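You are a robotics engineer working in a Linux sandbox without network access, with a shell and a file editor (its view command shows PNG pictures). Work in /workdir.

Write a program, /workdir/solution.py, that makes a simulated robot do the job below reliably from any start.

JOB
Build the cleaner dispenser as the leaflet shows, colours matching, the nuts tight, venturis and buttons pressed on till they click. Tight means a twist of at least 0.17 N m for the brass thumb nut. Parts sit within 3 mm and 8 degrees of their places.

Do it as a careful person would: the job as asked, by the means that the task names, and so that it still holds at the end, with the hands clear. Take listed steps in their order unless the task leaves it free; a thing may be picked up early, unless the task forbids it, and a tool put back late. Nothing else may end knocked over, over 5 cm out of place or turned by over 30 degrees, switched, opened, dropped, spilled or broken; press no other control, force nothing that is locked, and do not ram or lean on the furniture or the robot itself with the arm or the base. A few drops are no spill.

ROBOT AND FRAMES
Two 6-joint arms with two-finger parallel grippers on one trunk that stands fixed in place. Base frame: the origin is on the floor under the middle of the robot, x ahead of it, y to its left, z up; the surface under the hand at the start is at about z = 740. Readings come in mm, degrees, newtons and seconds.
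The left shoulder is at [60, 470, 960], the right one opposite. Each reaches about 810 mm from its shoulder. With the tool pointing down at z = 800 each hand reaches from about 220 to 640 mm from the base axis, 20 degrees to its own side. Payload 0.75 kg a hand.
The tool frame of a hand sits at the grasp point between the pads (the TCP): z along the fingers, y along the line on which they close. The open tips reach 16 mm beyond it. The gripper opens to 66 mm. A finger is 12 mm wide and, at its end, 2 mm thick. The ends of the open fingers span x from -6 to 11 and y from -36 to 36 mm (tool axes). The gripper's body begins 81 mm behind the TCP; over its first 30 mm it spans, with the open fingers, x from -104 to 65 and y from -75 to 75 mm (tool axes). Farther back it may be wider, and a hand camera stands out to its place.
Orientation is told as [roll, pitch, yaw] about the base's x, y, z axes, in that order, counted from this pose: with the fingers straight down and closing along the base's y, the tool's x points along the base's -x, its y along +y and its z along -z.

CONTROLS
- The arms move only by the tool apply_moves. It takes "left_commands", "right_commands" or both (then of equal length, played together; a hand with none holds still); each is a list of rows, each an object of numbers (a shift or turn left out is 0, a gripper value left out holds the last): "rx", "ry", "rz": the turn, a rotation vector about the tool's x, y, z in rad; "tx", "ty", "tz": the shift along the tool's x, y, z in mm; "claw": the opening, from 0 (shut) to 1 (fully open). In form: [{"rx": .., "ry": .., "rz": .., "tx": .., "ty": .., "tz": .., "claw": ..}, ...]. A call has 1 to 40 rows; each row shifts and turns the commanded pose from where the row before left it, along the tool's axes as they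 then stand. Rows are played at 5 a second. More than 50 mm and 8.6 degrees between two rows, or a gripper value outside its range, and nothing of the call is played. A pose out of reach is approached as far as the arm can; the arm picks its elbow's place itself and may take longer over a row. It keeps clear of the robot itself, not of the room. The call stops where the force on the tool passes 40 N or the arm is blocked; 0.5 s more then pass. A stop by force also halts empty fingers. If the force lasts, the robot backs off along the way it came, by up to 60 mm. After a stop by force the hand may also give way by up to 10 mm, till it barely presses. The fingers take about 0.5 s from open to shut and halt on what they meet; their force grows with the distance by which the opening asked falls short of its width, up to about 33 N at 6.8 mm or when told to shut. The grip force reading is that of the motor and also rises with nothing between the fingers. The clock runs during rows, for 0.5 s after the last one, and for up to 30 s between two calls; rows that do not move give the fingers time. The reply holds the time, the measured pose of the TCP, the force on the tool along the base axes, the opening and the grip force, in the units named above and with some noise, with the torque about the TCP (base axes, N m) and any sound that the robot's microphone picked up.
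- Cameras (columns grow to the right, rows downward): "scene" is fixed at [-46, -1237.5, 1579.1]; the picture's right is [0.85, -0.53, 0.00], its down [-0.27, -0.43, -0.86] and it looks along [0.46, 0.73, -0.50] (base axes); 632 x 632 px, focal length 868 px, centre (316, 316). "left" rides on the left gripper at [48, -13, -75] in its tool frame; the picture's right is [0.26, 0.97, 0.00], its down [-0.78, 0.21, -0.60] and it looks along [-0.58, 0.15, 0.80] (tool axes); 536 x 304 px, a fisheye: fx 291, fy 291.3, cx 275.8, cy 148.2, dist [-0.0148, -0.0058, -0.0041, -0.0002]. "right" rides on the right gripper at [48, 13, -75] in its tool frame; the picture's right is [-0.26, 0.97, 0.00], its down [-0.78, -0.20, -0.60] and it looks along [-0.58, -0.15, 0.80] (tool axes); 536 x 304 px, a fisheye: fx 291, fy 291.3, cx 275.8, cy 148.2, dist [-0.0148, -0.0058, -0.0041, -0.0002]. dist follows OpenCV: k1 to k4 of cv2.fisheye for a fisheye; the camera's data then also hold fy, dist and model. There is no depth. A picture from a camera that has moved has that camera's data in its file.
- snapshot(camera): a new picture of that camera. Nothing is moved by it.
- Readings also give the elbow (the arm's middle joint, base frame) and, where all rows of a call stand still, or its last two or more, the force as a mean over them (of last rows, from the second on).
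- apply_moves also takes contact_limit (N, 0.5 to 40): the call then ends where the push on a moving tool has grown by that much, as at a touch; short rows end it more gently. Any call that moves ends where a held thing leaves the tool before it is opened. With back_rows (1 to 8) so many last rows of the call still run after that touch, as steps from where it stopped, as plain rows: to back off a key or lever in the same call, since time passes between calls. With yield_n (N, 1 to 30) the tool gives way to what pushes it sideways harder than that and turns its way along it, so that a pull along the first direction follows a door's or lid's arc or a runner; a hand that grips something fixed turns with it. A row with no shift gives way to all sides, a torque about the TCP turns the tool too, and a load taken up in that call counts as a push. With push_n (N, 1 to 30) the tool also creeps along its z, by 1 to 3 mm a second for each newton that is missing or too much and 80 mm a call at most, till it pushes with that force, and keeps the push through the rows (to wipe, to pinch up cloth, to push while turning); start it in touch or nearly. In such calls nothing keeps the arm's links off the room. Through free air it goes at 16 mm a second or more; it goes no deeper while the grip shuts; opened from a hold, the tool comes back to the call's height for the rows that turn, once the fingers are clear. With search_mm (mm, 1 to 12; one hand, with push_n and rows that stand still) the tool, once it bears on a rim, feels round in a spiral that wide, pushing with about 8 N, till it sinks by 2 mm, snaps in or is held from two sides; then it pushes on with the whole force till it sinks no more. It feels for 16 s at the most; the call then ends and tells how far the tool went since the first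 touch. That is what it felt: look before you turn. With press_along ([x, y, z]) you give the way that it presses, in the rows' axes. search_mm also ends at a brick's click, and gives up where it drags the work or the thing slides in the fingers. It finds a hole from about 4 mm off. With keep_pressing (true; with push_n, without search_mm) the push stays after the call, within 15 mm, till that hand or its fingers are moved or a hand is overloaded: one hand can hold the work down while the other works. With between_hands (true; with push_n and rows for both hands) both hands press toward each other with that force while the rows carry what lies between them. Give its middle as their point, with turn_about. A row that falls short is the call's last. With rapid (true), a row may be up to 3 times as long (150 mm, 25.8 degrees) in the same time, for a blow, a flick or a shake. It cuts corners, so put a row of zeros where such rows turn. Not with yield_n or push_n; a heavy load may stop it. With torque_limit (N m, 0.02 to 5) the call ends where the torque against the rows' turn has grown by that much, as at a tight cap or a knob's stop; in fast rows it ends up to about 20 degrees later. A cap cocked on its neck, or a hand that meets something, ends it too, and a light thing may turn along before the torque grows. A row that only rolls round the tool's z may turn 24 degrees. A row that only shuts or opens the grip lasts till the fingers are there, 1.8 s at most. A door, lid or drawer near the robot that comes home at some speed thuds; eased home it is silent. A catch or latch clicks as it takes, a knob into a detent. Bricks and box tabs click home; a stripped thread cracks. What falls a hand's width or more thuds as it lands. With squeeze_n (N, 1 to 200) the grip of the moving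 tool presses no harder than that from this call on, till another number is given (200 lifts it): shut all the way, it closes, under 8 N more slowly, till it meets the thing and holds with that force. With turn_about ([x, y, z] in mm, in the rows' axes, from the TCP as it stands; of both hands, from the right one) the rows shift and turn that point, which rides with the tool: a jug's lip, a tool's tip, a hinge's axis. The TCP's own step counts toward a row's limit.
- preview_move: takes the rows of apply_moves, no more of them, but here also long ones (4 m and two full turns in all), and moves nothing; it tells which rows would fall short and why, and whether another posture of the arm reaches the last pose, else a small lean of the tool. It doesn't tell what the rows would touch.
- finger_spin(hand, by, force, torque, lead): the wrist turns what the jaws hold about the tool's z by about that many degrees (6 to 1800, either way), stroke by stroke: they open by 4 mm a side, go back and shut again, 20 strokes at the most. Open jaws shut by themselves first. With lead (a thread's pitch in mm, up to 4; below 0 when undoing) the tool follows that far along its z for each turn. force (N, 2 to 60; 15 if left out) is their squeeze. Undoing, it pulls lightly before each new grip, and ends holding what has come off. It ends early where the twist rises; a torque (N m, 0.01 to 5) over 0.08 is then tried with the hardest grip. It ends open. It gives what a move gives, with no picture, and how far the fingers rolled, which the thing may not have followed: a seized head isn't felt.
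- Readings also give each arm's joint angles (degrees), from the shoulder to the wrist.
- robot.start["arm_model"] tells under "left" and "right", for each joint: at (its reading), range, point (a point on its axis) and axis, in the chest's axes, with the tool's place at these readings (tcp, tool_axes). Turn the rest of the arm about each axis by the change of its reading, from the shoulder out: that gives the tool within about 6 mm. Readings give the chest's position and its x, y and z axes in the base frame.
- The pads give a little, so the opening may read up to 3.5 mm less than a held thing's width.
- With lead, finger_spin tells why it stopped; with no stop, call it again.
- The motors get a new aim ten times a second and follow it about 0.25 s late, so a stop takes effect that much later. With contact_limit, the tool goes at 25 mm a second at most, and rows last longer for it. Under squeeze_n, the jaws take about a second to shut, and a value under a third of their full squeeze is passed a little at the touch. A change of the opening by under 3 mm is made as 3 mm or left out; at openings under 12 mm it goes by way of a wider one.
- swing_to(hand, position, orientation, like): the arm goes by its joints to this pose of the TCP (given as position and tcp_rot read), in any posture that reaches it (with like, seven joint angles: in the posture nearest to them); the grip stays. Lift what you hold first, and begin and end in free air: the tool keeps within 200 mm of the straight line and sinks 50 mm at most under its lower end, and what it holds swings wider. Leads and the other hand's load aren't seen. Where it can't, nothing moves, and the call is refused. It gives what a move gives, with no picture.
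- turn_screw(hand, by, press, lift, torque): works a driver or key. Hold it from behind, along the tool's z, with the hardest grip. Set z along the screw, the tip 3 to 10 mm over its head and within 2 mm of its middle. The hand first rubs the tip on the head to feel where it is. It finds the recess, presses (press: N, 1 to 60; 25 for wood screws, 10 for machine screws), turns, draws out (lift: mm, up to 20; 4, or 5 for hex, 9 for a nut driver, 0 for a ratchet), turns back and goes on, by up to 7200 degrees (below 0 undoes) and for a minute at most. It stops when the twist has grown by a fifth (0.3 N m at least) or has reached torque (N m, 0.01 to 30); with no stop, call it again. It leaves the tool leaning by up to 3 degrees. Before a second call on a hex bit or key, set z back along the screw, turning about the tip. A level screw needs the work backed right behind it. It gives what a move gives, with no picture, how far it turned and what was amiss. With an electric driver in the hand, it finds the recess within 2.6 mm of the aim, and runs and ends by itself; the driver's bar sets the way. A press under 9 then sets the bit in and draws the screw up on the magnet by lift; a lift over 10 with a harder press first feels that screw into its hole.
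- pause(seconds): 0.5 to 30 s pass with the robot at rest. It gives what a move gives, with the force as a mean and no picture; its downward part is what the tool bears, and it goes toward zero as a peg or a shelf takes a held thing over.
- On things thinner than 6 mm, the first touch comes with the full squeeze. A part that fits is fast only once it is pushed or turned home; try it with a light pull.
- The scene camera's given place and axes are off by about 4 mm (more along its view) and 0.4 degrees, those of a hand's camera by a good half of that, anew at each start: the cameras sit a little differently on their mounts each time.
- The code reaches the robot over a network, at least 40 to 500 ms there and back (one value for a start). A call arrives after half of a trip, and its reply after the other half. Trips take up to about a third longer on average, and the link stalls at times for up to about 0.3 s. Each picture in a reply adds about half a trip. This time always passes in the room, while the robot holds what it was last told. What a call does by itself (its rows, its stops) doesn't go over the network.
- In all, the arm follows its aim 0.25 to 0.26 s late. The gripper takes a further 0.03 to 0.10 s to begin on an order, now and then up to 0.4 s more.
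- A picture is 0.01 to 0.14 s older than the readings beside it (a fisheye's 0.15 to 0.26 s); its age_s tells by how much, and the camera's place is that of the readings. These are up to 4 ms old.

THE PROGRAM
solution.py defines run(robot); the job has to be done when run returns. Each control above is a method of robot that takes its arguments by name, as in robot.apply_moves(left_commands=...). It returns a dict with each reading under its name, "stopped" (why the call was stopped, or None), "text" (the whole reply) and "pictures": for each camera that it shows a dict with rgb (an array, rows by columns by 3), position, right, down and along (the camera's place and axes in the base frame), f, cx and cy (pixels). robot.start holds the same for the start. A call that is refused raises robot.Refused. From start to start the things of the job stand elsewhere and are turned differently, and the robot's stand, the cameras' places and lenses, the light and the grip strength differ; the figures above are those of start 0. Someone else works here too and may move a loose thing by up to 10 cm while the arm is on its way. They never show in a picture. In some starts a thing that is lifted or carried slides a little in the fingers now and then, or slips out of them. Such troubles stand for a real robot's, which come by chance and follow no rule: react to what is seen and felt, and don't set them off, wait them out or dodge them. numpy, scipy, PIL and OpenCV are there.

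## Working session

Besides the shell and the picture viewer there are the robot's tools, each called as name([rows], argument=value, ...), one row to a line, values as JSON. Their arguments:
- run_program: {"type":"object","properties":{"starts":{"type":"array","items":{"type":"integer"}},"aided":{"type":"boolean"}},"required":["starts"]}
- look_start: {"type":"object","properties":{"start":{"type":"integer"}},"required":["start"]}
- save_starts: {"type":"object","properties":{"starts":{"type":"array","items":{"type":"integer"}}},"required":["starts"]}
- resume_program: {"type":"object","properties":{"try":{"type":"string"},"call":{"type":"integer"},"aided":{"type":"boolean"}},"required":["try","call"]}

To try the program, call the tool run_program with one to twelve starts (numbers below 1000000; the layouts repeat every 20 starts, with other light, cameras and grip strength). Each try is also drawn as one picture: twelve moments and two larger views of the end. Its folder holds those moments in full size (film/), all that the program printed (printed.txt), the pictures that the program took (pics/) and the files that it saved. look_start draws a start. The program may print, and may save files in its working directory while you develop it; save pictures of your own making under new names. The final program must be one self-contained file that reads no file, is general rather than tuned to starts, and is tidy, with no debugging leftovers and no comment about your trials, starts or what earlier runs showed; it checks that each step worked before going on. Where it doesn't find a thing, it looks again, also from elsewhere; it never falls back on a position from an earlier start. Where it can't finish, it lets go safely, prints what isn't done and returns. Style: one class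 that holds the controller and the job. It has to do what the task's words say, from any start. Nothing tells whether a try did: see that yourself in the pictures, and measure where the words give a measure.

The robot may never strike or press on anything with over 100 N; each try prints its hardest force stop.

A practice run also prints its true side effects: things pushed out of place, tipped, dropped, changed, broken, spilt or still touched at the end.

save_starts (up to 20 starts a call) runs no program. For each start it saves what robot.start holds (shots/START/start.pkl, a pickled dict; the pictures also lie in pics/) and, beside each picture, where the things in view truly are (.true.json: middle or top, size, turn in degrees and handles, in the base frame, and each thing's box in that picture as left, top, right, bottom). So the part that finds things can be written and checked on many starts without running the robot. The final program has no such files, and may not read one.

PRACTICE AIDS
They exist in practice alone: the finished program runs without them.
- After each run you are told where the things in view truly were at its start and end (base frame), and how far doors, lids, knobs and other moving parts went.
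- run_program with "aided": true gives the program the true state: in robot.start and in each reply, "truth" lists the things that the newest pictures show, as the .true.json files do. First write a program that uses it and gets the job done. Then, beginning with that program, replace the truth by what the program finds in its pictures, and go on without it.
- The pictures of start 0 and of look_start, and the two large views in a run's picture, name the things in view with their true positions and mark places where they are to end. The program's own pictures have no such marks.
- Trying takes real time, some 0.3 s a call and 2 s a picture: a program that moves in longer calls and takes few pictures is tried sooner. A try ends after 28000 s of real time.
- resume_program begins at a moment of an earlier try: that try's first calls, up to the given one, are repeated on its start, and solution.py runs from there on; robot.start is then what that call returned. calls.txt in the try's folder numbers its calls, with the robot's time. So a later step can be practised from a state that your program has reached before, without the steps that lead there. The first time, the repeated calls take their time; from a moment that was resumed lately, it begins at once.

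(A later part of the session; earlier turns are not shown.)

```bash
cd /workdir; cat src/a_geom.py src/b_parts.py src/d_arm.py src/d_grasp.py
```

```text
from contextlib import suppress
from itertools import combinations, product
from types import SimpleNamespace

import cv2
import numpy as np
from scipy.spatial import cKDTree
from scipy.spatial.transform import Rotation

TABLE = 740.0
UP = np.array([0.0, 0.0, 1.0])
FINGERS_DOWN = np.diag([-1.0, 1.0, -1.0])
PICTURE_NOISE = [0.12, 0.12, 0.12, 0.06, 0.06, 0.06]


# ---------------------------------------------------------------- poses

def turn(vector):
    return cv2.Rodrigues(np.asarray(vector, float))[0]


def turn_vector(rotation):
    return Rotation.from_matrix(rotation).as_rotvec()


def about_z(degrees):
    return turn(UP * np.radians(degrees))


def pose(rotation, position):
    result = np.eye(4)
    result[:3, :3], result[:3, 3] = rotation, position
    return result


def shift(x, y, z):
    return pose(np.eye(3), [x, y, z])


def standing(x, y, yaw, z=TABLE):
    return pose(about_z(yaw), [x, y, z])


def inverse(frame):
    return pose(frame[:3, :3].T, -frame[:3, :3].T @ frame[:3, 3])


def carry(frame, points):
    return np.asarray(points, float) @ frame[:3, :3].T + frame[:3, 3]


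def twist_pose(twist):
    """The pose of a small shift (mm) and turn (rad)."""
    return pose(turn(twist[3:]), twist[:3])


def pose_twist(frame):
    return np.r_[frame[:3, 3], turn_vector(frame[:3, :3])]


def adjoint(frame):
    """Takes a twist from a frame's own axes and origin to those of its parent."""
    rotation = frame[:3, :3]
    result = np.kron(np.eye(2), rotation)
    result[:3, 3:] = np.cross(frame[:3, 3], rotation.T).T
    return result


def tool_axes(angles):
    return Rotation.from_euler("xyz", angles, degrees=True).as_matrix() @ FINGERS_DOWN


def unit(vector):
    vector = np.asarray(vector, float)
    return vector / (np.linalg.norm(vector, axis=-1, keepdims=True) + 1e-12)


def heading(vector):
    return float(np.degrees(np.arctan2(vector[1], vector[0])))


def wrap(degrees, period=360.0):
    return (degrees + period / 2) % period - period / 2


def angle_between(a, b):
    return float(np.degrees(np.arccos(np.clip(unit(a) @ unit(b), -1, 1))))


def variances(spread):
    """The covariance of a twist whose parts are unsure by so many mm and degrees."""
    return np.diag(np.r_[spread[:3], np.radians(spread[3:])] ** 2)


def on_table(points):
    return (points[..., 0] > 190) & (points[..., 0] < 770) & (points[..., 1] > -650) & (points[..., 1] < 450)


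# ---------------------------------------------------------------- the parts, in mm, standing on z = 0

COLOURS = {
    "table": (112, 134, 148), "steel": (142, 134, 120), "wall": (95, 90, 85), "stud": (190, 185, 175),
    "grey": (66, 64, 62), "hole": (20, 20, 20), "black": (50, 47, 45), "white": (200, 192, 180),
    "brass": (160, 112, 35), "red": (172, 48, 38), "blue": (48, 82, 150), "green": (52, 120, 60),
    "yellow": (205, 155, 30), "purple": (105, 48, 135), "orange": (200, 85, 28), "wire": (150, 148, 142),
    "port": (95, 88, 80), "knurl": (70, 58, 30), "bore": (62, 48, 20)}
HUES = {"red": -29, "orange": 0, "yellow": 21, "green": 112, "blue": -175, "purple": -111}
CHANNELS = [(-68.0, "red", "yellow"), (0.0, "blue", "purple"), (68.0, "green", "orange")]
STUDS = (-110.0, 110.0)
VALVE_ROW, LABEL_ROW, VENTURI_ROW = 47.0, -69.9, -8.9
PLATE_TOP, VALVE_TOP = 9.0, 41.0


def block(colour, x, y, z, drawn=True):
    return np.mean([x, y, z], 1), np.ptp([x, y, z], axis=1) / 2, (0, 0, 0), colour, drawn


def rod(colour, radius, span, at=(0, 0), axis=2, drawn=True):
    return (np.insert(np.array(at, float), axis, np.mean(span)), np.insert([radius * 1.0] * 2, axis, np.ptp(span) / 2),
            np.arange(3) != axis, colour, drawn)


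def spot(colour, radius, z, at=(0, 0), layer=1):
    return rod(colour, radius, (z, z + 0.02 * layer), at)


def paint_of(colour):
    """The group of colours that a picture tells apart."""
    return "yellow" if colour in ("brass", "knurl", "bore") else colour if colour in HUES else "plain"


def skin_of(centre, half, across, gap):
    """Points on the surface of a piece, about a gap apart."""
    lines = [np.linspace(-1, 1, int(2 * size / gap) + 2) for size in half]
    if not across.any():
        points = np.array(list(product(*lines)))
        return centre + half * points[np.abs(points).max(1) == 1]
    axis = int(np.argmin(across))
    ring = np.linspace(0, 2 * np.pi, max(12, int(6 * half[axis - 1] / gap)), endpoint=False)
    levels = [(1, level) for level in lines[axis]] + [(0.5, -1), (0.5, 1)]
    return centre + half * np.vstack([np.insert(size * np.c_[np.cos(ring), np.sin(ring)], axis, level, 1) for size, level in levels])


def make_solid(pieces):
    centre, half, across, names, drawn = (np.array(column) for column in zip(*pieces))
    low, high = (centre - half).min(0), (centre + half).max(0)
    across = across.astype(bool)
    shapes = list(zip(centre, half, across))
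    skins = [skin_of(*shape, 8 if shape[1][:2].min() > 50 else 4) if shape[1].min() > 0.2 else np.empty((0, 3)) for shape in shapes]
    return SimpleNamespace(centre=centre, half=half, across=across, round=across.any(1), radius=(half * across).max(1),
                           colour=np.array([COLOURS[name] for name in names], float), drawn=drawn,
                           glints="wire" in names,
                           low=low, high=high, middle=(low + high) / 2, extent=np.linalg.norm(high - low) / 2,
                           hulls=[(paint_of(name), skin_of(*shape, 45)) for name, shape in zip(names, shapes)],
                           skin=np.vstack(skins))


def chassis_pieces():
    pieces = [block("steel", (-135, 135), (-83, 87), (6, PLATE_TOP), False),
              block("wall", (-135, 135), (84.5, 87), (PLATE_TOP, 30), False),
              rod("grey", 7.9, (-135.5, 110), (VALVE_ROW, 19), 0), rod("brass", 11, (-151, -135.5), (VALVE_ROW, 19), 0)]
    for x, colour, _ in CHANNELS:
        at = (x, VALVE_ROW)
        pieces += [rod("grey", 19, (PLATE_TOP, VALVE_TOP), at), spot(colour, 18.5, VALVE_TOP, at),
                   spot("grey", 14.6, VALVE_TOP, at, 2), spot("hole", 12.5, VALVE_TOP, at, 3),
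                   block(colour, (x - 28.65, x + 28.65), (LABEL_ROW - 9, LABEL_ROW + 9), (PLATE_TOP, PLATE_TOP + 0.05))]
        for (y, gap), side in product(((11.2, 7.6), (-28.7, 6.7)), (-1, 1)):
            pieces.append(block("black", (x + side * gap, x + side * (gap + 3)), (y - 3.25, y + 3.25), (PLATE_TOP, 24)))
    for x in STUDS:
        pieces += [rod("grey", 8.7, (PLATE_TOP, VALVE_TOP), (x, VALVE_ROW)), rod("stud", 2.95, (VALVE_TOP, 60), (x, VALVE_ROW))]
    return pieces


def pieces_of(kind, colour):
    return chassis_pieces() if kind == "chassis" else {
        "venturi": [block(colour, (-9.9, 9.9), (-15.8, 15.8), (0.7, 20)), rod(colour, 8.45, (20, 32)), spot("port", 4.3, 32),
                    rod(colour, 6.95, (15.8, 33.5), (0, 10.5), 1), rod(colour, 5.8, (-47, -15.8), (0, 10.5), 1)],
        "tip": [rod(colour, 3.9, (0, 12)), rod(colour, 7.5, (12.2, 22)), rod(colour, 3.9, (22, 31))],
        "piston": [rod(colour, 12, (0.5, 18.5)), rod(colour, 4.8, (18.5, 59.3))],
        "seated piston": [spot(colour, 11.5, 21.1), rod(colour, 4.8, (21.1, 59.3))],
        "cover": [block(colour, (-125.8, 125.8), (-25.9, 25.9), (0, 14.5))]
                 + [spot("hole", 5.5, 14.5, (x, 0)) for x, _, _ in CHANNELS] + [spot("hole", 3.45, 14.5, (x, 0)) for x in STUDS],
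        "nut": [rod("knurl", 6.5, (0, 4), drawn=False), rod("knurl", 11.9, (4, 13.6), drawn=False), spot(colour, 12, 13.6),
                spot("bore", 3.5, 13.6, layer=2)],
        "spring": [rod(colour, 8.2, (0, 21.5))],
        "button": [rod(colour, 15, (0.5, 8)), rod(colour, 15.35, (8, 16.6))],
        "rack": [block(colour, (-60, 60), (-18, 18), (0, 15))]}[kind]


def lying(degrees, axis, height):
    return pose(turn(np.eye(3)[axis] * np.radians(degrees)), height * UP)


def make_things(first_slot):
    valves = [colour for _, colour, _ in CHANNELS]
    stock = {"chassis": ["steel"], "rack": ["black"], "cover": ["black"], "venturi": ["white"] * 3, "piston": valves,
             "tip": [tip for _, _, tip in CHANNELS], "nut": ["brass"] * 2, "spring": ["wire"] * 3, "button": valves}
    things = [SimpleNamespace(kind=kind, colour=colour, solid=make_solid(pieces_of(kind, colour)), holder=None, frame=None,
                              last=None, seated=False, fitted=False) for kind, colours in stock.items() for colour in colours]
    for number, thing in enumerate(things):
        thing.slot = first_slot + 6 * number
    return things


ROUND_KINDS = ("tip", "piston", "nut", "spring", "button")
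TUMBLED = {
    "venturi": [lying(90, 1, 10), lying(-90, 1, 10)], "tip": [lying(90, 1, 7.5)], "piston": [lying(90, 1, 12)],
    "spring": [lying(90, 1, 8.2)], "button": [lying(90, 1, 15.3), lying(180, 1, 17.5)],
    "nut": [lying(90, 1, 12), lying(180, 1, 14)]}


def table_spread(thing, frame):
    """How unsure the pose of a thing is that has just been found, or let go, on the table."""
    if frame[2, 2] > 0.9:
        return [3, 3, 1 if thing.kind == "tip" else 0.15, 0.1, 0.1, 0.1 if thing.kind in ROUND_KINDS else 5]
    return [3, 3, 1.5, 7, 7, 8]


FINGER_CONTOUR = [(16.92, 19.7, -25), (8.64, 0.37, 17.6), (-1.35, 0, 16.55), (-21.53, 5.54, -40)]
FINGER_HULLS = [
    FINGER_CONTOUR + [(-25, 7, -60), (19.6, 26, -40), (19.6, 5, -39), (10, 12, -70)],
    [(x, y, z) for y in (5, 25) for x, z in ((20, -39), (26, -42), (29.5, -48), (29, -54), (21, -60), (19, -80), (0, -80))]]


# How high each part sits on the chassis, and how high it is when it first meets what takes it.
SEATS = {"venturi": (8, 23.5), "tip": (29, 40), "piston": (20, 41), "cover": (31.3, 70), "nut": (46, 63),
         "spring": (46.3, 79.5), "button": (68, 79.5)}
TRIAL_SHIFTS = [(0, 0), (0, 0), (0, -1.2), (0, 1.2), (1.3, 0), (-1.3, 0)]
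PRESSING_FORCES = (10, 17, 23, 28, 32, 42)
LEFT_HAND_KINDS = ("venturi", "tip", "rack", "piston")
BUILD_PLACE, LONGEST_DRAG = (288, -12), 160.0
DRAGGING_FORCES = (1.0, 2.5, 4.0, 6.0, 8.0, 11.0)
THREAD_LENGTH = 7.4
NUT_WIDTH = 24.0
LONG_STROKE, SLOW_STROKE = 162.0, 27.0
SNUG, TIGHT, WRIST_FRICTION = 0.17, (0.26, 0.2), 0.11
STEPS = ([("venturi", "white", x) for x, _, _ in CHANNELS] + [("tip", colour, x) for x, _, colour in CHANNELS]
         + [("piston", colour, x) for x, colour, _ in CHANNELS] + [("cover", "black", 0.0)] + [("nut", "brass", x) for x in STUDS]
         + [("spring", "wire", x) for x, _, _ in CHANNELS] + [("button", colour, x) for x, colour, _ in CHANNELS])


# ---------------------------------------------------------------- arms

JOINTS = [0, 1, 3, 4, 5, 6]
STIFFNESS = np.array([43.0, 265.0, 227.0, 10.0, 37.0, 10.4])
FRICTION = np.radians([0.24, 0.8, 0.5, 0.12, 0.15, 0.38])
LEAST_STEP = np.radians([0.04, 0.05, 0.08, 0.1, 0.1, 0.15])
WRIST = 200.0
REACH, ARM_LENGTH, LOWEST_ELBOW = 597.0, 606.0, 79.0
FULL_OPENING = 66.0
CALIBRATION_VIEWS = [(300, 5, 0, 0), (240, 10, 35, 0), (220, 25, -15, 35), (200, 15, 25, -45), (190, 30, 40, 0)]
OFFSETS, STAND, MOUNT, PLAY = (slice(k, k + 6) for k in (0, 6, 12, 18))
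ARM_DOUBT = np.r_[np.radians([1.5, 1.5, 2, 2.5, 2.5, 2.5]), [1.0] * 3, [0.002] * 3,
                  [1.5, 1.5, 2.5], [0.005] * 3, [0.5] * 3, [0.002] * 3]


def read_pose(reply, hand):
    return pose(tool_axes(reply[hand + "_tcp_rot"]), reply[hand + "_position"])


def make_arm(start, hand, slot):
    model = start["arm_model"][hand]
    chest = np.array([0.0, 0.0, round(start["chest position"][2])])
    points = np.array(model["point"])[JOINTS] + chest
    tool = pose(Rotation.from_matrix(np.transpose(model["tool_axes"])).as_matrix(), model["tcp"] + chest)
    mount = inverse(read_pose(start, hand)) @ make_view(start["pictures"][hand]).read
    home, side = np.radians(model["at"])[JOINTS], 1 if hand == "left" else -1
    return SimpleNamespace(
        hand=hand, side=side, slot=slot, home=home, points=points, axes=unit(np.array(model["axis"])[JOINTS]), home_tool=tool, shoulder=points[1],
        parked=pose(leaning(-20 * side, 0), [320, 430 * side, 950]), mount=mount, offsets=np.zeros(6), stand=np.eye(4), play=np.eye(4),
        angles=home, aim=home, opening=FULL_OPENING, held=None, grasp=None, balance=np.zeros(3),
        lag=np.radians([0, 0.5, 0.1, 0, 0, 0]), friction=FRICTION.copy())


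def links(arm, angles):
    """The tool's pose, and each joint's axis and a point on it."""
    frame, axes, points = np.eye(4), np.empty((6, 3)), np.empty((6, 3))
    for k in range(6):
        axes[k], points[k] = frame[:3, :3] @ arm.axes[k], carry(frame, arm.points[k])
        rotation = turn(arm.axes[k] * (angles[k] - arm.home[k]))
        frame = frame @ pose(rotation, arm.points[k] - rotation @ arm.points[k])
    return frame @ arm.home_tool, axes, points


def solve_angles(arm, tool, angles):
    for _ in range(40):
        frame, axes, points = links(arm, angles)
        miss = np.r_[tool[:3, 3] - frame[:3, 3], 300 * turn_vector(tool[:3, :3] @ frame[:3, :3].T)]
        if np.linalg.norm(miss) < 0.003:
            break
        slopes = np.vstack([np.cross(axes, frame[:3, 3] - points).T, 300 * axes.T])
        step = np.linalg.solve(slopes.T @ slopes + 4 * np.eye(6), slopes.T @ miss)
        angles = angles + step * min(1, 0.3 / np.abs(step).max())
    return angles


def joint_sag(arm, angles, force=(0, 0, 0)):
    """How far each joint's aim must lead it to bear the arm and to exert a force at the fingers."""
    tool, axes, points = links(arm, angles)
    loads = [(2, 7.85 * UP, (points[1] + 2 * points[2]) / 3), (3, 7.26 * UP, (points[2] + points[4]) / 2),
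             (6, 9.32 * UP, points[5] + tool[:3, :3] @ [-8, 0, -25]), (6, force, carry(tool, [3, 0, 12]))]
    torque = sum((np.arange(6) < count) * (axes * np.cross(place - points, load)).sum(1) for count, load, place in loads)
    return torque / 1000 / STIFFNESS


def wrist_of(tool):
    return tool[:3, 3] - WRIST * tool[:3, 2]


def stretch(arm, tool):
    return float(np.linalg.norm(wrist_of(tool) - arm.shoulder))


def within_reach(arm, tool):
    """Whether the wrist is near enough, and high enough for the shoulder's joint."""
    length = stretch(arm, tool)
    if length > REACH - 4:
        return False
    upper_arm = angle_between(wrist_of(tool) - arm.shoulder, UP) - np.degrees(np.arccos(length / ARM_LENGTH))
    return upper_arm < LOWEST_ELBOW + np.degrees(arm.offsets[1])


def bearing(arm, point):
    return heading(np.asarray(point)[:2] - arm.shoulder[:2])


def leaning(azimuth, tilt):
    """The tool's axes with the fingers down, leaning by tilt toward azimuth and closing across it."""
    return about_z(azimuth) @ turn([0, -np.radians(tilt), 0]) @ FINGERS_DOWN


def drawn_in(arm, tool):
    """The pose shifted toward the shoulder, if it is out of reach."""
    outward = wrist_of(tool) - arm.shoulder
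    return shift(*-unit(outward) * max(0.0, np.linalg.norm(outward) - REACH - 3)) @ tool


def between(start, end, step, degrees):
    """Poses from start to end, the wrist going straight."""
    rotation = turn_vector(end[:3, :3] @ start[:3, :3].T)
    length = max(np.linalg.norm(end[:3, 3] - start[:3, 3]) / step, np.degrees(np.linalg.norm(rotation)) / degrees)
    path = []
    for share in np.linspace(0, 1, int(length) + 2)[1:]:
        axes = turn(rotation * share) @ start[:3, :3]
        path.append(pose(axes, (1 - share) * wrist_of(start) + share * wrist_of(end) + WRIST * axes[:, 2]))
    return path


def rows_between(start, end):
    step = pose_twist(inverse(start) @ end)
    count = int(max(np.linalg.norm(step[:3]) / 49, np.degrees(np.linalg.norm(step[3:])) / 8.4)) + 1
    return [dict(zip(("tx", "ty", "tz", "rx", "ry", "rz"),
                     map(float, np.r_[turn(-step[3:] * k / count) @ step[:3], step[3:]] / count))) for k in range(count)]


def sense_of(travel):
    """Which way each joint slides; 0 where it should stay."""
    return np.sign(travel) * np.clip(np.abs(travel) / LEAST_STEP - 1, 0, 1)


def aim_for(arm, angles, sense, force=(0, 0, 0)):
    return angles + joint_sag(arm, angles, force) + arm.lag + arm.friction * sense


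def pressing_aim(arm, angles, force):
    """The aim with which the fingers press down with a force, over and above the joints' friction."""
    load = joint_sag(arm, angles, -1.1 * force * UP) - joint_sag(arm, angles)
    return aim_for(arm, angles, np.clip(load / arm.friction, -1, 1)) + load


def raised(arm, tool, height, at):
    """A pose higher up, leaning out about a point of the tool, so that no joint sticks on the way down."""
    point = carry(tool, at)
    lean = turn(about_z(bearing(arm, point)) @ [0, -np.radians(0.13 * height), 0])
    return pose(lean, point + height * UP - lean @ point) @ tool


def viewpoint(arm, point, distance, tilt=0.0, swerve=0.0, spin=0.0, sight=26.0):
    """A tool pose within reach from which the camera sees a point between the open fingers."""
    line = np.array([-np.sin(np.radians(sight)), 0, np.cos(np.radians(sight))])
    for farther, lean in product((0, 40, 80, 120), np.arange(tilt, 50, 2.5)):
        axes = leaning(bearing(arm, point) + swerve, lean) @ about_z(spin)
        tool = pose(axes, point - axes @ ((distance + farther) * line + arm.mount[:3, 3] * [1, 0, 1]))
        if within_reach(arm, tool):
            break
    return drawn_in(arm, tool)


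def upright_angles(arm, tool):
    """A first guess of the joints for a pose, elbow up and wrist unwound."""
    azimuth = bearing(arm, wrist_of(tool))
    return np.radians([-arm.side * azimuth, 20, 65, 0, 80, arm.side * wrap(heading(tool[:3, 1]) - 90 - azimuth)])


# ---------------------------------------------------------------- grasps

PAD = np.array([3.6, 0.0, 12.0])
ANY_WAY = range(0, 360, 15)
# Where the fingers close on a part: axis, lowest height of the tips, width, azimuths, whether the faces are flat, and a cost.
GRIPS = {
    "chassis": [((0, VALVE_ROW), 28.5, 38, ANY_WAY, False, 0)],
    "venturi": [((0, 0), 6, 20, (90, 270), True, 0), ((0, 0), 21.5, 17, ANY_WAY, False, 3)],
    "tip": [((0, 0), 13.3, 15, ANY_WAY, False, 0)], "piston": [((0, 0), 36, 9.6, ANY_WAY, False, 0)],
    "cover": [((0, 0), 2.5, 52, (0, 180), True, 0)], "nut": [((0, 0), 4, NUT_WIDTH, ANY_WAY, False, 0)],
    "spring": [((0, 0), 8, 16.4, ANY_WAY, False, 0)], "button": [((0, 0), 6, 30.7, ANY_WAY, False, 0)]}
MOST_TILT = {"venturi": 12, "nut": 16, "spring": 24, "button": 24}
# Where the fingertips press on a part: height, opening and azimuths.
PRESS_POINTS = {"venturi": (20, 21.5, (0, 180)), "button": (17.5, 10, ANY_WAY)}
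FINGERTIP = np.array([3.6, 0.0, 17.2])
HAND_BOXES = np.array([[(-35, -75, -220), (35, 75, -81)], [(-104, -28, -130), (0, 28, -81)], [(33, -30, -100), (66, 30, -67)]], float)
HAND_CORNERS = np.array([corner for box in HAND_BOXES for corner in product(*box.T)])


def grasps_of(kind):
    """Every pose of the tool on a part that is worth trying."""
    for (at, low, width, azimuths, flat, cost), tilt in product(GRIPS[kind], range(0, 61, 4)):
        for azimuth in azimuths:
            axes = leaning(azimuth, tilt)
            point = np.r_[at, low - ((FINGER_CONTOUR[1:3] - PAD) @ axes[2]).min()]
            yield SimpleNamespace(frame=pose(axes, point - axes @ PAD), point=point, width=width, flat=flat, tilt=tilt, cost=cost)


def room_for(width):
    return min(width + 13, FULL_OPENING)


def hand_gap(points, opening):
    """How near points in the tool's frame come to the hand."""
    x, y, depth = points[:, 0], np.abs(points[:, 1]) - opening / 2, 17.3 - points[:, 2]
    finger = np.max([-depth, -y, 0.92 * (y - 2.5 - 0.43 * depth), y - 27, 0.94 * (-x - 1.5 - 0.357 * depth),
                     x - 8.8 - 0.2 * depth - 8 * (depth > 55), np.abs(x) - 30], 0)
    boxes = np.maximum(HAND_BOXES[:, :1] - points, points - HAND_BOXES[:, 1:]).max(2)
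    return min(finger.min(), boxes.min())


def box_gap(points, solid):
    """How far points in a solid's frame lie outside the box around it."""
    return np.linalg.norm(np.maximum(np.maximum(solid.low - points, points - solid.high), 0), axis=-1).min()


def lowest_point(tool, opening):
    tips = [finger_points(FINGER_CONTOUR, side, opening) for side in (-1, 1)]
    return carry(tool, np.vstack(tips + [HAND_CORNERS]))[:, 2].min()


def strain(arm, tool):
    """How awkward a pose is for an arm; infinite if it is out of reach."""
    twisted = abs(wrap(heading(tool[:3, 1]) - 90 - bearing(arm, wrist_of(tool))))
    tilt = angle_between(tool[:3, 2], -UP)
    if not within_reach(arm, tool) or twisted > 130 or tilt > 62:
        return np.inf
    return (tilt / 15) ** 2 + (twisted / 50) ** 2 + max(0.0, stretch(arm, tool) - REACH + 14) / 10


def hover_over(tool):
    return shift(0, 0, 16) @ tool @ shift(0, 0, -26)


def alike(thing, frame):
    """The poses in which a thing looks as it does in this one."""
    turns = ANY_WAY if thing.kind in ROUND_KINDS else (0, 180) if thing.kind == "cover" else (0,)
    return [frame @ pose(about_z(degrees), [0, 0, 0]) for degrees in turns]


def levelled(frame, height=TABLE):
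    return standing(*frame[:2, 3], heading(frame[:3, 0]), height)


def partway(start, goal, share):
    """The pose of a thing that slides over the table, after a share of its way."""
    yaw = heading(start[:3, 0])
    return standing(*start[:2, 3] + share * (goal - start)[:2, 3], yaw + share * wrap(heading(goal[:3, 0]) - yaw))


def suits_fitting(kind, grasp):
    """Whether a part that is held like this can be set in truly and pressed."""
    return grasp.tilt <= MOST_TILT.get(kind, 60) and (grasp.flat or kind != "venturi")
```

```bash
cd /workdir; cat src/e_core.py src/f_sense.py
```

```text
class Assembler:
    """Drives both arms, keeps track of the parts and builds the dispenser."""

    def __init__(self, robot):
        self.robot = robot
        self.arms = [make_arm(robot.start, hand, 24 * k) for k, hand in enumerate(("left", "right"))]
        self.left, self.right = self.arms
        self.things = make_things(2 * len(ARM_DOUBT))
        self.chassis, self.rack, self.cover = self.things[:3]
        self.doubt = np.diag(np.r_[ARM_DOUBT, ARM_DOUBT, np.zeros(6 * len(self.things))] ** 2)
        self.heard = ""
        self.upset = False
        self.take_readings(robot.start)

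    # ------------------------------------------------------------ moving

    def call(self, control, **arguments):
        try:
            reply = getattr(self.robot, control)(**arguments)
        except self.robot.Refused as refusal:
            raise RuntimeError(f"{control} was refused: {refusal}") from refusal
        self.heard += reply["text"]
        self.take_readings(reply)
        return reply

    def take_readings(self, reply):
        for arm in self.arms:
            if arm.hand + "_position" in reply:
                near = np.radians(reply[arm.hand + "_joint angles"])[JOINTS]
                self.note_angles(arm, solve_angles(arm, read_pose(reply, arm.hand), near))
                arm.opening, arm.torque = reply[arm.hand + "_gripper_width"], reply[arm.hand + "_torque"]

    def note_angles(self, arm, angles):
        """What was learnt about the arm's play holds less, the farther the arm has gone since."""
        kept = np.exp(-max(0.0, np.linalg.norm((angles - arm.angles) * [1, 0.6, 0.4, 0.5, 0.5, 0.4]) - 0.002) / 0.5)
        play = np.arange(len(self.doubt))[arm.slot:][PLAY]
        self.doubt[play] *= kept
        self.doubt[:, play] *= kept
        self.doubt[play, play] += (1 - kept ** 2) * ARM_DOUBT[PLAY] ** 2
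        arm.play, arm.angles = twist_pose(kept * pose_twist(arm.play)), angles

    def tool(self, arm):
        """Where the tool truly is."""
        return arm.stand @ links(arm, arm.angles + arm.offsets)[0] @ arm.play

    def angles_for(self, arm, tool, near):
        goal = drawn_in(arm, inverse(arm.stand) @ tool @ inverse(arm.play))
        return solve_angles(arm, goal, near + arm.offsets) - arm.offsets

    def swing(self, arm, aim, wait=True):
        """Gives the joints an aim outright, which is more exact than rows are."""
        frame = links(arm, aim)[0]
        angles = Rotation.from_matrix(frame[:3, :3] @ FINGERS_DOWN).as_euler("xyz", degrees=True)
        try:
            stopped = self.call("swing_to", hand=arm.hand, position=frame[:3, 3].tolist(), orientation=angles.tolist(),
                                like=np.insert(np.degrees(aim), 2, 0).tolist())["stopped"]
        except RuntimeError:
            return self.play_aims(arm, [aim], rest=3)
        if wait:
            self.call("pause", seconds=0.5)
        arm.aim = arm.angles if stopped else aim
        return stopped

    def play_aims(self, arm, aims, rest=1, opening=None, **options):
        """Plays joint aims as rows. Tells why the call stopped, or None."""
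        frames = [links(arm, aim)[0] for aim in [arm.aim] + aims]
        rows = [row for start, end in zip(frames, frames[1:]) for row in rows_between(start, end)]
        rows += [{"tx": 0.0} for _ in range(rest)]
        if opening is not None:
            rows[0]["claw"] = float(np.clip(opening / FULL_OPENING, 0, 1))
        for first in range(0, len(rows), 40):
            reply = self.call("apply_moves", **{arm.hand + "_commands": rows[first:first + 40]}, **options)
            if reply["stopped"] or "out of reach" in reply["text"]:
                arm.aim = arm.angles
                return reply["stopped"] or "out of reach"
        arm.aim = aims[-1] if aims else arm.aim
        return None

    def glide(self, arm, *waypoints, step=30.0, force=(0, 0, 0), **options):
        """Takes the tool through true poses, leading each joint by its sag, its friction and the force to exert."""
        corners, angles, aims = (self.tool(arm),) + waypoints, arm.angles, []
        paths = [between(start, end, step, 7.0) for start, end in zip(corners, corners[1:])]
        paths[-1][-1:] = between(([corners[-2]] + paths[-1])[-2], corners[-1], step / 3, 2.5)
        for path in paths:
            steps = [angles]
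            for tool in path:
                steps.append(self.angles_for(arm, tool, steps[-1]))
            for k, angles in enumerate(steps):
                sense = sense_of(steps[min(k + 2, len(path))] - steps[max(0, min(k - 1, len(path) - 3))])
                aims.append(aim_for(arm, angles, sense, force) if k else aim_for(arm, angles, 0.7 * sense))
        return self.play_aims(arm, aims, **options)

    def settle(self, arm, goal, learning=0.0):
        """Goes a short way to a true pose; in free air, the lag of the joints is learnt from what is missed."""
        before, angles = arm.angles, self.angles_for(arm, goal, arm.angles)
        stopped = self.swing(arm, aim_for(arm, angles, sense_of(angles - before)))
        if not stopped and np.abs(angles - arm.angles).max() < np.radians(3):
            slid = np.sign(arm.angles - before) * (np.abs(arm.angles - before) > LEAST_STEP)
            lead = arm.aim - aim_for(arm, arm.angles, slid)
            unexplained = learning * (lead - np.clip(lead, -arm.friction, arm.friction) * (slid == 0))
            arm.lag = arm.lag + 0.9 * unexplained
            arm.friction = np.clip(arm.friction + 0.1 * unexplained * slid, 0.6 * FRICTION, 1.6 * FRICTION)
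        return stopped

    def miss(self, arm, goal, at):
        return carry(goal, at) - carry(self.tool(arm), at)

    def lead_in(self, arm, goal, at):
        """The pose from which every joint slides to the goal."""
        angles = self.angles_for(arm, raised(arm, goal, 10, at), upright_angles(arm, goal)) + np.radians([0.4, 0, 0, 0.45, 0, 0.6])
        return arm.stand @ links(arm, angles + arm.offsets)[0] @ arm.play

    def align(self, arm, goal, at, within):
        """Comes down to a pose again and again, till a point of the tool is where it should be."""
        for attempt in range(6):
            start = self.lead_in(arm, goal, at)
            if np.linalg.norm(self.miss(arm, start, at)) > 16:
                self.insist(self.glide(arm, start))
            else:
                angles = self.angles_for(arm, start, arm.angles)
                self.insist(self.swing(arm, aim_for(arm, angles, sense_of(angles - arm.angles)), wait=False))
            self.insist(self.settle(arm, goal, learning=0.5))
            if np.linalg.norm(self.miss(arm, goal, at) * [1, 1, 0.5]) <= within * (1 + 0.15 * attempt):
                break

    def relax(self, arm):
        """Takes all push off the tool."""
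        self.swing(arm, aim_for(arm, arm.angles, 0))

    def set_fingers(self, arm, opening, **options):
        return self.play_aims(arm, [], rest=4, opening=opening, **options)

    # ------------------------------------------------------------ keeping track

    def known(self):
        return [thing for thing in self.things if thing.frame is not None]

    def place_of(self, thing):
        """The pose of a thing, or of the tool of an arm, in the base frame."""
        if thing is None:
            return np.eye(4)
        return self.tool(thing) if hasattr(thing, "hand") else self.place_of(thing.holder) @ thing.frame

    def slopes_of(self, thing):
        """How a thing or a tool moves in the base frame with each of the unknowns."""
        slopes = np.zeros((6, len(self.doubt)))
        if thing is None:
            return slopes
        own = slopes[:, thing.slot:]
        if hasattr(thing, "hand"):
            _, axes, points = links(thing, thing.angles + thing.offsets)
            own[:, OFFSETS] = np.vstack([np.cross(points, axes).T, axes.T])
            own[:, STAND], own[:, PLAY] = adjoint(shift(*thing.shoulder)), adjoint(self.tool(thing))
            return slopes
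        own[:, :6] = adjoint(self.place_of(thing.holder) @ shift(*thing.frame[:3, 3]))
        return slopes + self.slopes_of(thing.holder)

    def camera(self, arm):
        return self.tool(arm) @ arm.mount

    def put_down(self, thing, holder, frame, spread, about=None):
        """Notes where a thing is on its holder, and how unsure that is (mm and degrees, about a point)."""
        thing.holder, thing.frame = holder, frame
        own = slice(thing.slot, thing.slot + 6)
        lever = adjoint(shift(*(np.zeros(3) if about is None else about - frame[:3, 3])))
        self.doubt[own] = self.doubt[:, own] = 0
        self.doubt[own, own] = lever @ variances(spread) @ lever.T

    def lose(self, thing):
        if thing.frame is not None:
            thing.last, thing.holder, thing.frame = self.place_of(thing)[:3, 3], None, None

    def loosen(self, thing, spread):
        own = slice(thing.slot, thing.slot + 6)
        self.doubt[own, own] += variances(spread)

    def correct(self, change):
        for arm in self.arms:
            own = change[arm.slot:]
            arm.offsets = arm.offsets + own[OFFSETS]
            arm.stand = shift(*arm.shoulder) @ twist_pose(own[STAND]) @ shift(*-arm.shoulder) @ arm.stand
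            arm.mount, arm.play = arm.mount @ twist_pose(own[MOUNT]), arm.play @ twist_pose(own[PLAY])
        for thing in self.known():
            own = change[thing.slot:]
            thing.frame = pose(turn(own[3:6]) @ thing.frame[:3, :3], thing.frame[:3, 3] + own[:3])

    def absorb(self, slopes, prior, result, keep_doubt=False):
        """Takes a fitted outline into the estimate of the arms and the things."""
        shared = self.doubt @ slopes.T
        self.correct(shared @ np.linalg.solve(prior, result.twist))
        if not keep_doubt:
            self.doubt -= shared @ np.linalg.solve(np.eye(6) + result.information @ prior, result.information) @ shared.T
            self.doubt = (self.doubt + self.doubt.T) / 2

    # ------------------------------------------------------------ looking

    def look(self, arm):
        """A picture of the hand's camera, its fingers masked and its colours balanced on the table's."""
        view = make_view(self.call("snapshot", camera=arm.hand)["pictures"][arm.hand])
        view.arm, view.hidden = arm, finger_mask(view, inverse(arm.mount), arm.opening)
        pixels = np.mgrid[8:view.size[0] - 8:12, 8:view.size[1] - 8:12].reshape(2, -1).T.astype(float)
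        ground = self.on_level(view, pixels, TABLE)
        bare = is_shown(view, pixels) & (render(view, self.bodies(view), pixels, UP)[1] < 0) & on_table(ground)
        if bare.sum() > 40:
            arm.balance = np.median(tone(colours_at(view.rgb, pixels[bare])), 0) - tone(np.array(COLOURS["table"]))
        view.balance = arm.balance
        view.paints = paints_in(view)
        return view

    def on_level(self, view, pixels, height):
        """Where the sight lines of pixels meet a level plane."""
        camera = self.camera(view.arm)
        lines = sight_lines(view, pixels) @ camera[:3, :3].T
        return camera[:3, 3] + lines * (camera[2, 3] - height) / np.maximum(-lines[..., 2:], 1e-3)

    def bodies(self, view):
        from_base = inverse(self.camera(view.arm))
        return [(thing.solid, from_base @ self.place_of(thing)) for thing in self.known()]

    def sight_slopes(self, view, thing):
        """How a thing moves before the camera with each of the unknowns."""
        slopes = adjoint(inverse(self.camera(view.arm))) @ (self.slopes_of(thing) - self.slopes_of(view.arm))
        slopes[:, view.arm.slot:][:, MOUNT] -= np.eye(6)
        return slopes

    def match(self, view, thing):
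        """Fits a thing's outline in a picture, near where it is thought to be."""
        number = [other is thing for other in self.known()].index(True)
        bodies, slopes = self.bodies(view), self.sight_slopes(view, thing)
        lever = adjoint(bodies[number][1] @ shift(*thing.solid.middle))
        prior = slopes @ self.doubt @ slopes.T + lever @ variances(PICTURE_NOISE) @ lever.T
        group = [number] + [k for k, other in enumerate(self.known()) if other.holder is thing and other.fitted]
        result = fit(view, bodies, group, self.camera(view.arm)[2, :3], prior)
        if result is None or result.surprise > 40:
            return None
        result.slopes, result.prior = slopes, prior
        result.moved = np.linalg.norm(np.linalg.solve(lever, result.twist) * [1, 1, 1, 200, 200, 200])
        return result

    def measure(self, view, thing, least=0.4, support=9):
        """Learns from a thing's outline in a picture. Gives the fit, or None if it was not seen."""
        for first in (True, False):
            result = self.match(view, thing)
            if result is None or result.quality < least or result.support < support:
                return None
            again = first and result.moved > 6
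            self.absorb(result.slopes, result.prior, result, keep_doubt=again)
            if not again:
                return result

    def remeasure(self, view, thing, spread):
        """Measures a thing that may have shifted by about so much; it is taken to have only where that fits better."""
        stayed, doubt = self.match(view, thing), self.doubt.copy()
        self.loosen(thing, spread)
        shifted = self.match(view, thing)
        if shifted is None or shifted.quality < (1.15 * stayed.quality + 0.02 if stayed else 0.4):
            self.doubt = doubt
        return self.measure(view, thing)

    def measure_fingers(self, view):
        """Learns from the fingers' outline how the camera sits on the hand."""
        arm, hidden = view.arm, view.hidden
        slopes = np.zeros((6, len(self.doubt)))
        slopes[:, arm.slot:][:, MOUNT] = -np.eye(6)
        prior = slopes @ self.doubt @ slopes.T + variances([0.1] * 3 + [0.03] * 3)
        view.hidden = np.zeros_like(hidden)
        result = fit_outline(view, lambda move: finger_edges(view, move @ inverse(arm.mount), arm.opening), prior)
        if result is not None and result.quality > 0.4:
            self.absorb(slopes, prior, result)
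        view.hidden = finger_mask(view, inverse(arm.mount), arm.opening)
        return result

    # ------------------------------------------------------------ finding

    def spot_chassis(self, view):
        """Tries the chassis on each pair of its coloured labels or rings."""
        marks = {colour: [middle for _, middle in blobs_in(view.paints[colour] & ~view.hidden, 15)] for _, colour, _ in CHANNELS}
        from_base, guesses = inverse(self.camera(view.arm)), []
        for (start, first, _), (end, second, _) in combinations(CHANNELS, 2):
            for ends, (row, height) in product(product(marks[first], marks[second]), ((LABEL_ROW, PLATE_TOP), (VALVE_ROW, VALVE_TOP))):
                a, b = self.on_level(view, np.array(ends), TABLE + height)
                if abs(np.linalg.norm(b - a) / (end - start) - 1) < 0.2 and on_table(a):
                    frame = standing(*(a + b)[:2] / 2, heading(b - a)) @ shift(-(start + end) / 2, -row, 0)
                    mask = (silhouette(view, self.chassis.solid, from_base @ frame) > 0) & ~view.hidden
                    guesses.append(((mask & view.paints["steel"]).sum() / (mask.sum() + 1000), frame))
        before = self.chassis.frame, self.doubt.copy()
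        for _, frame in sorted(guesses, key=lambda guess: -guess[0])[:3]:
            self.put_down(self.chassis, None, frame, [15, 15, 0.1, 0.05, 0.05, 5])
            if self.measure(view, self.chassis, 0.55, 80):
                return True
        self.chassis.frame, self.doubt = before
        return False

    def find_chassis(self, arm):
        """Finds the chassis afresh, looking first where it last was."""
        near = (530, 0, TABLE) if self.chassis.frame is None else carry(self.chassis.frame, [0, -20, 0])
        for point, angles in [(near, (0, 0, 0)), (near, (10, 30, 0)), (near, (10, -30, 0))] + list(self.survey_spots(arm)):
            view = self.look_at(arm, point, 320, *angles)
            self.measure_fingers(view)
            if self.spot_chassis(view):
                return
        raise RuntimeError("the chassis is not to be seen")

    def covered(self, view, things, paint=None):
        from_base = inverse(self.camera(view.arm))
        return sum((silhouette(view, thing.solid, from_base @ self.place_of(thing), paint) for thing in things),
                   np.zeros(view.hidden.shape)) > 0

    def is_near(self, view, frame):
        return np.linalg.norm((frame - self.camera(view.arm))[:3, 3]) < 430

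    def share_in_sight(self, view, thing, frame):
        return is_shown(view, project(view, carry(inverse(self.camera(view.arm)) @ frame, thing.solid.skin)), 0).mean()

    def lay_on_blob(self, view, thing, rest, blob, middle, unsure):
        """The pose in which a resting thing's silhouette best fills a patch of its colour, and how well (0 to 1)."""
        from_base = inverse(self.camera(view.arm))
        centre = carry(rest, thing.solid.middle)

        def lay(pixel, yaw):
            frame = standing(*self.on_level(view, pixel, TABLE + centre[2])[:2], yaw) @ shift(-centre[0], -centre[1], 0) @ rest
            return frame, silhouette(view, thing.solid, from_base @ frame)

        frame, mask = lay(middle, 45)
        if not (0.3 < blob.sum() / (mask.sum() + 1) < 3 and on_table(frame[:3, 3]) and self.is_near(view, frame)):
            return None, 0.0
        evidence = np.where(blob, 1, np.where(unsure, 0, -1)).astype(np.float32)
        period = 180 if thing.kind in ("cover", "rack") else 360
        yaws = [0] if thing.kind in ROUND_KINDS and abs(rest[2, 2]) > 0.5 else np.arange(0, period, period / 24)
        for step in (period / 72, period / 216, 0):
            tries = [best_overlap(evidence, lay(middle, yaw)[1]) + (yaw,) for yaw in yaws]
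            move, _, yaw = max(tries, key=lambda one: one[1])
            middle, yaws = middle + move, [yaw] if len(yaws) == 1 else yaw + step * np.arange(-1, 2)
        frame, mask = lay(middle, yaw)
        shown = (mask > 0) & (blob | ~unsure)
        whole = min(1.0, self.share_in_sight(view, thing, frame) / 0.8, shown.sum() / (0.6 * mask.sum() + 1))
        return frame, whole * (shown & blob).sum() / (shown | blob).sum()

    def spot_parts(self, view, tumbled):
        """Looks for the missing things in the patches of their colours that nothing known accounts for."""
        for colour in dict.fromkeys(thing.colour for thing in self.things[1:] if thing.frame is None):
            paint, known = paint_of(colour), self.known()
            taken = view.hidden | grown(self.covered(view, known, paint), 3)
            unsure = taken | self.covered(view, known) | sum(view.paints[name] for name in HUES if name != paint).astype(bool)
            rivals = {thing.kind: thing for thing in self.things[1:]
                      if thing.colour == colour or paint_of(thing.colour) == paint != "plain"}.values()
            brink = grown(np.pad(view.hidden[1:-1, 1:-1], 1, constant_values=True), 2)
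            for blob, middle in blobs_in(view.paints[colour] & ~taken, 40):
                guesses = [self.lay_on_blob(view, thing, shift(0, 0, 3 * (thing.kind == "tip")), blob, middle, unsure) + (thing,)
                           for thing in rivals if thing.kind not in ROUND_KINDS or not (blob & brink).any()]
                if tumbled and all(overlap < 0.8 for _, overlap, _ in guesses):
                    guesses += [self.lay_on_blob(view, thing, rest, blob, middle, unsure) + (thing,)
                                for _, _, thing in guesses for rest in TUMBLED.get(thing.kind, [])]
                guesses = [(self.outline_quality(view, thing, frame) * overlap * (1.15 if frame[2, 2] > 0.5 else 1), frame, thing)
                           for frame, overlap, thing in guesses if overlap > 0.55]
                if guesses:
                    _, frame, like = max(guesses, key=lambda guess: guess[0])
                    self.adopt(view, like.kind, paint, frame)

    def outline_quality(self, view, thing, frame):
        seen = inverse(self.camera(view.arm)) @ frame
        lever = adjoint(inverse(self.camera(view.arm)) @ shift(*carry(frame, thing.solid.middle)))
        prior = lever @ variances(table_spread(thing, frame)) @ lever.T
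        result = fit(view, [(thing.solid, seen)] + self.bodies(view), [0], self.camera(view.arm)[2, :3], prior)
        return result.quality if result else 0.0

    def adopt(self, view, kind, paint, frame):
        """Takes what was seen for a missing thing of its kind; the rack is known by the tips in it."""
        if kind == "rack":
            around = grown(silhouette(view, self.rack.solid, inverse(self.camera(view.arm)) @ frame), 4)
            if not any((view.paints[tip] & around).sum() > 20 for _, _, tip in CHANNELS):
                return
        for thing in self.things:
            if thing.frame is None and thing.kind == kind and paint_of(thing.colour) == paint:
                self.put_down(thing, None, frame, table_spread(thing, frame), carry(frame, thing.solid.middle))
                if not self.measure(view, thing, 0.5):
                    thing.frame = None
                return

    def share_shown(self, view, thing):
        """The share of a thing's place in a picture that has its colour; not a number if too little of it is in sight."""
        others = [other for other in self.known() if other is not thing and other is not thing.holder and other.kind != "rack"]
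        due = self.covered(view, [thing])
        free = due & ~view.hidden & ~self.covered(view, others)
        return view.paints[thing.colour][free].mean() if free.sum() > max(50, 0.4 * due.sum()) else np.nan

    def review(self, view, *measured, needed=False):
        """Forgets the loose things that are gone, measures the given ones and looks for those that are missing."""
        for thing in self.known():
            if thing.holder is None and thing is not self.chassis and self.is_near(view, thing.frame):
                if self.share_in_sight(view, thing, thing.frame) > 0.7 and self.share_shown(view, thing) < 0.2:
                    self.lose(thing)
        for thing in measured:
            if thing.frame is not None and not self.measure(view, thing) and needed:
                self.lose(thing)
        self.spot_parts(view, self.upset)

    def look_at(self, arm, point, distance, *angles):
        self.travel(arm, viewpoint(arm, np.asarray(point, float), distance, *angles), None if arm.held else FULL_OPENING)
        return self.look(arm)

    def survey_spots(self, arm):
        """Points of an arm's side of the table to look at, and how to turn the hand; later rounds look from elsewhere."""
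        spots = [(420, 170), (580, 200), (640, 330), (470, 330)] if arm.side > 0 else [(400, -270), (560, -270), (640, -420), (480, -440)]
        for angles in ((0, 0, 0), (15, 35, 0), (15, -35, 0)):
            for x, y in spots + [(330, 0), (520, 0), (280, 250 * arm.side)] * any(angles):
                yield (x, y, TABLE), angles

    def calibrate(self, arm, views):
        """Learns from the chassis and the fingers how an arm and its camera truly stand."""
        self.take_turn(arm)
        for distance, tilt, swerve, spin in views:
            view = self.look_at(arm, carry(self.chassis.frame, 20 * UP), distance, tilt, swerve * arm.side, spin)
            self.measure_fingers(view)
            if not self.measure(view, self.chassis, 0.5, 60) and not self.spot_chassis(view):
                self.find_chassis(arm)

    def survey(self, arm, wanted, at_least=0):
        """Looks over an arm's side of the table till the wanted things are found."""
        for number, (point, angles) in enumerate(self.survey_spots(arm)):
            if number >= at_least and all(thing.frame is not None for thing in wanted):
                return
            self.upset |= number > 10
            self.review(self.look_at(arm, point, 280, *angles), *[thing for thing in self.known() if thing.holder is None])
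```

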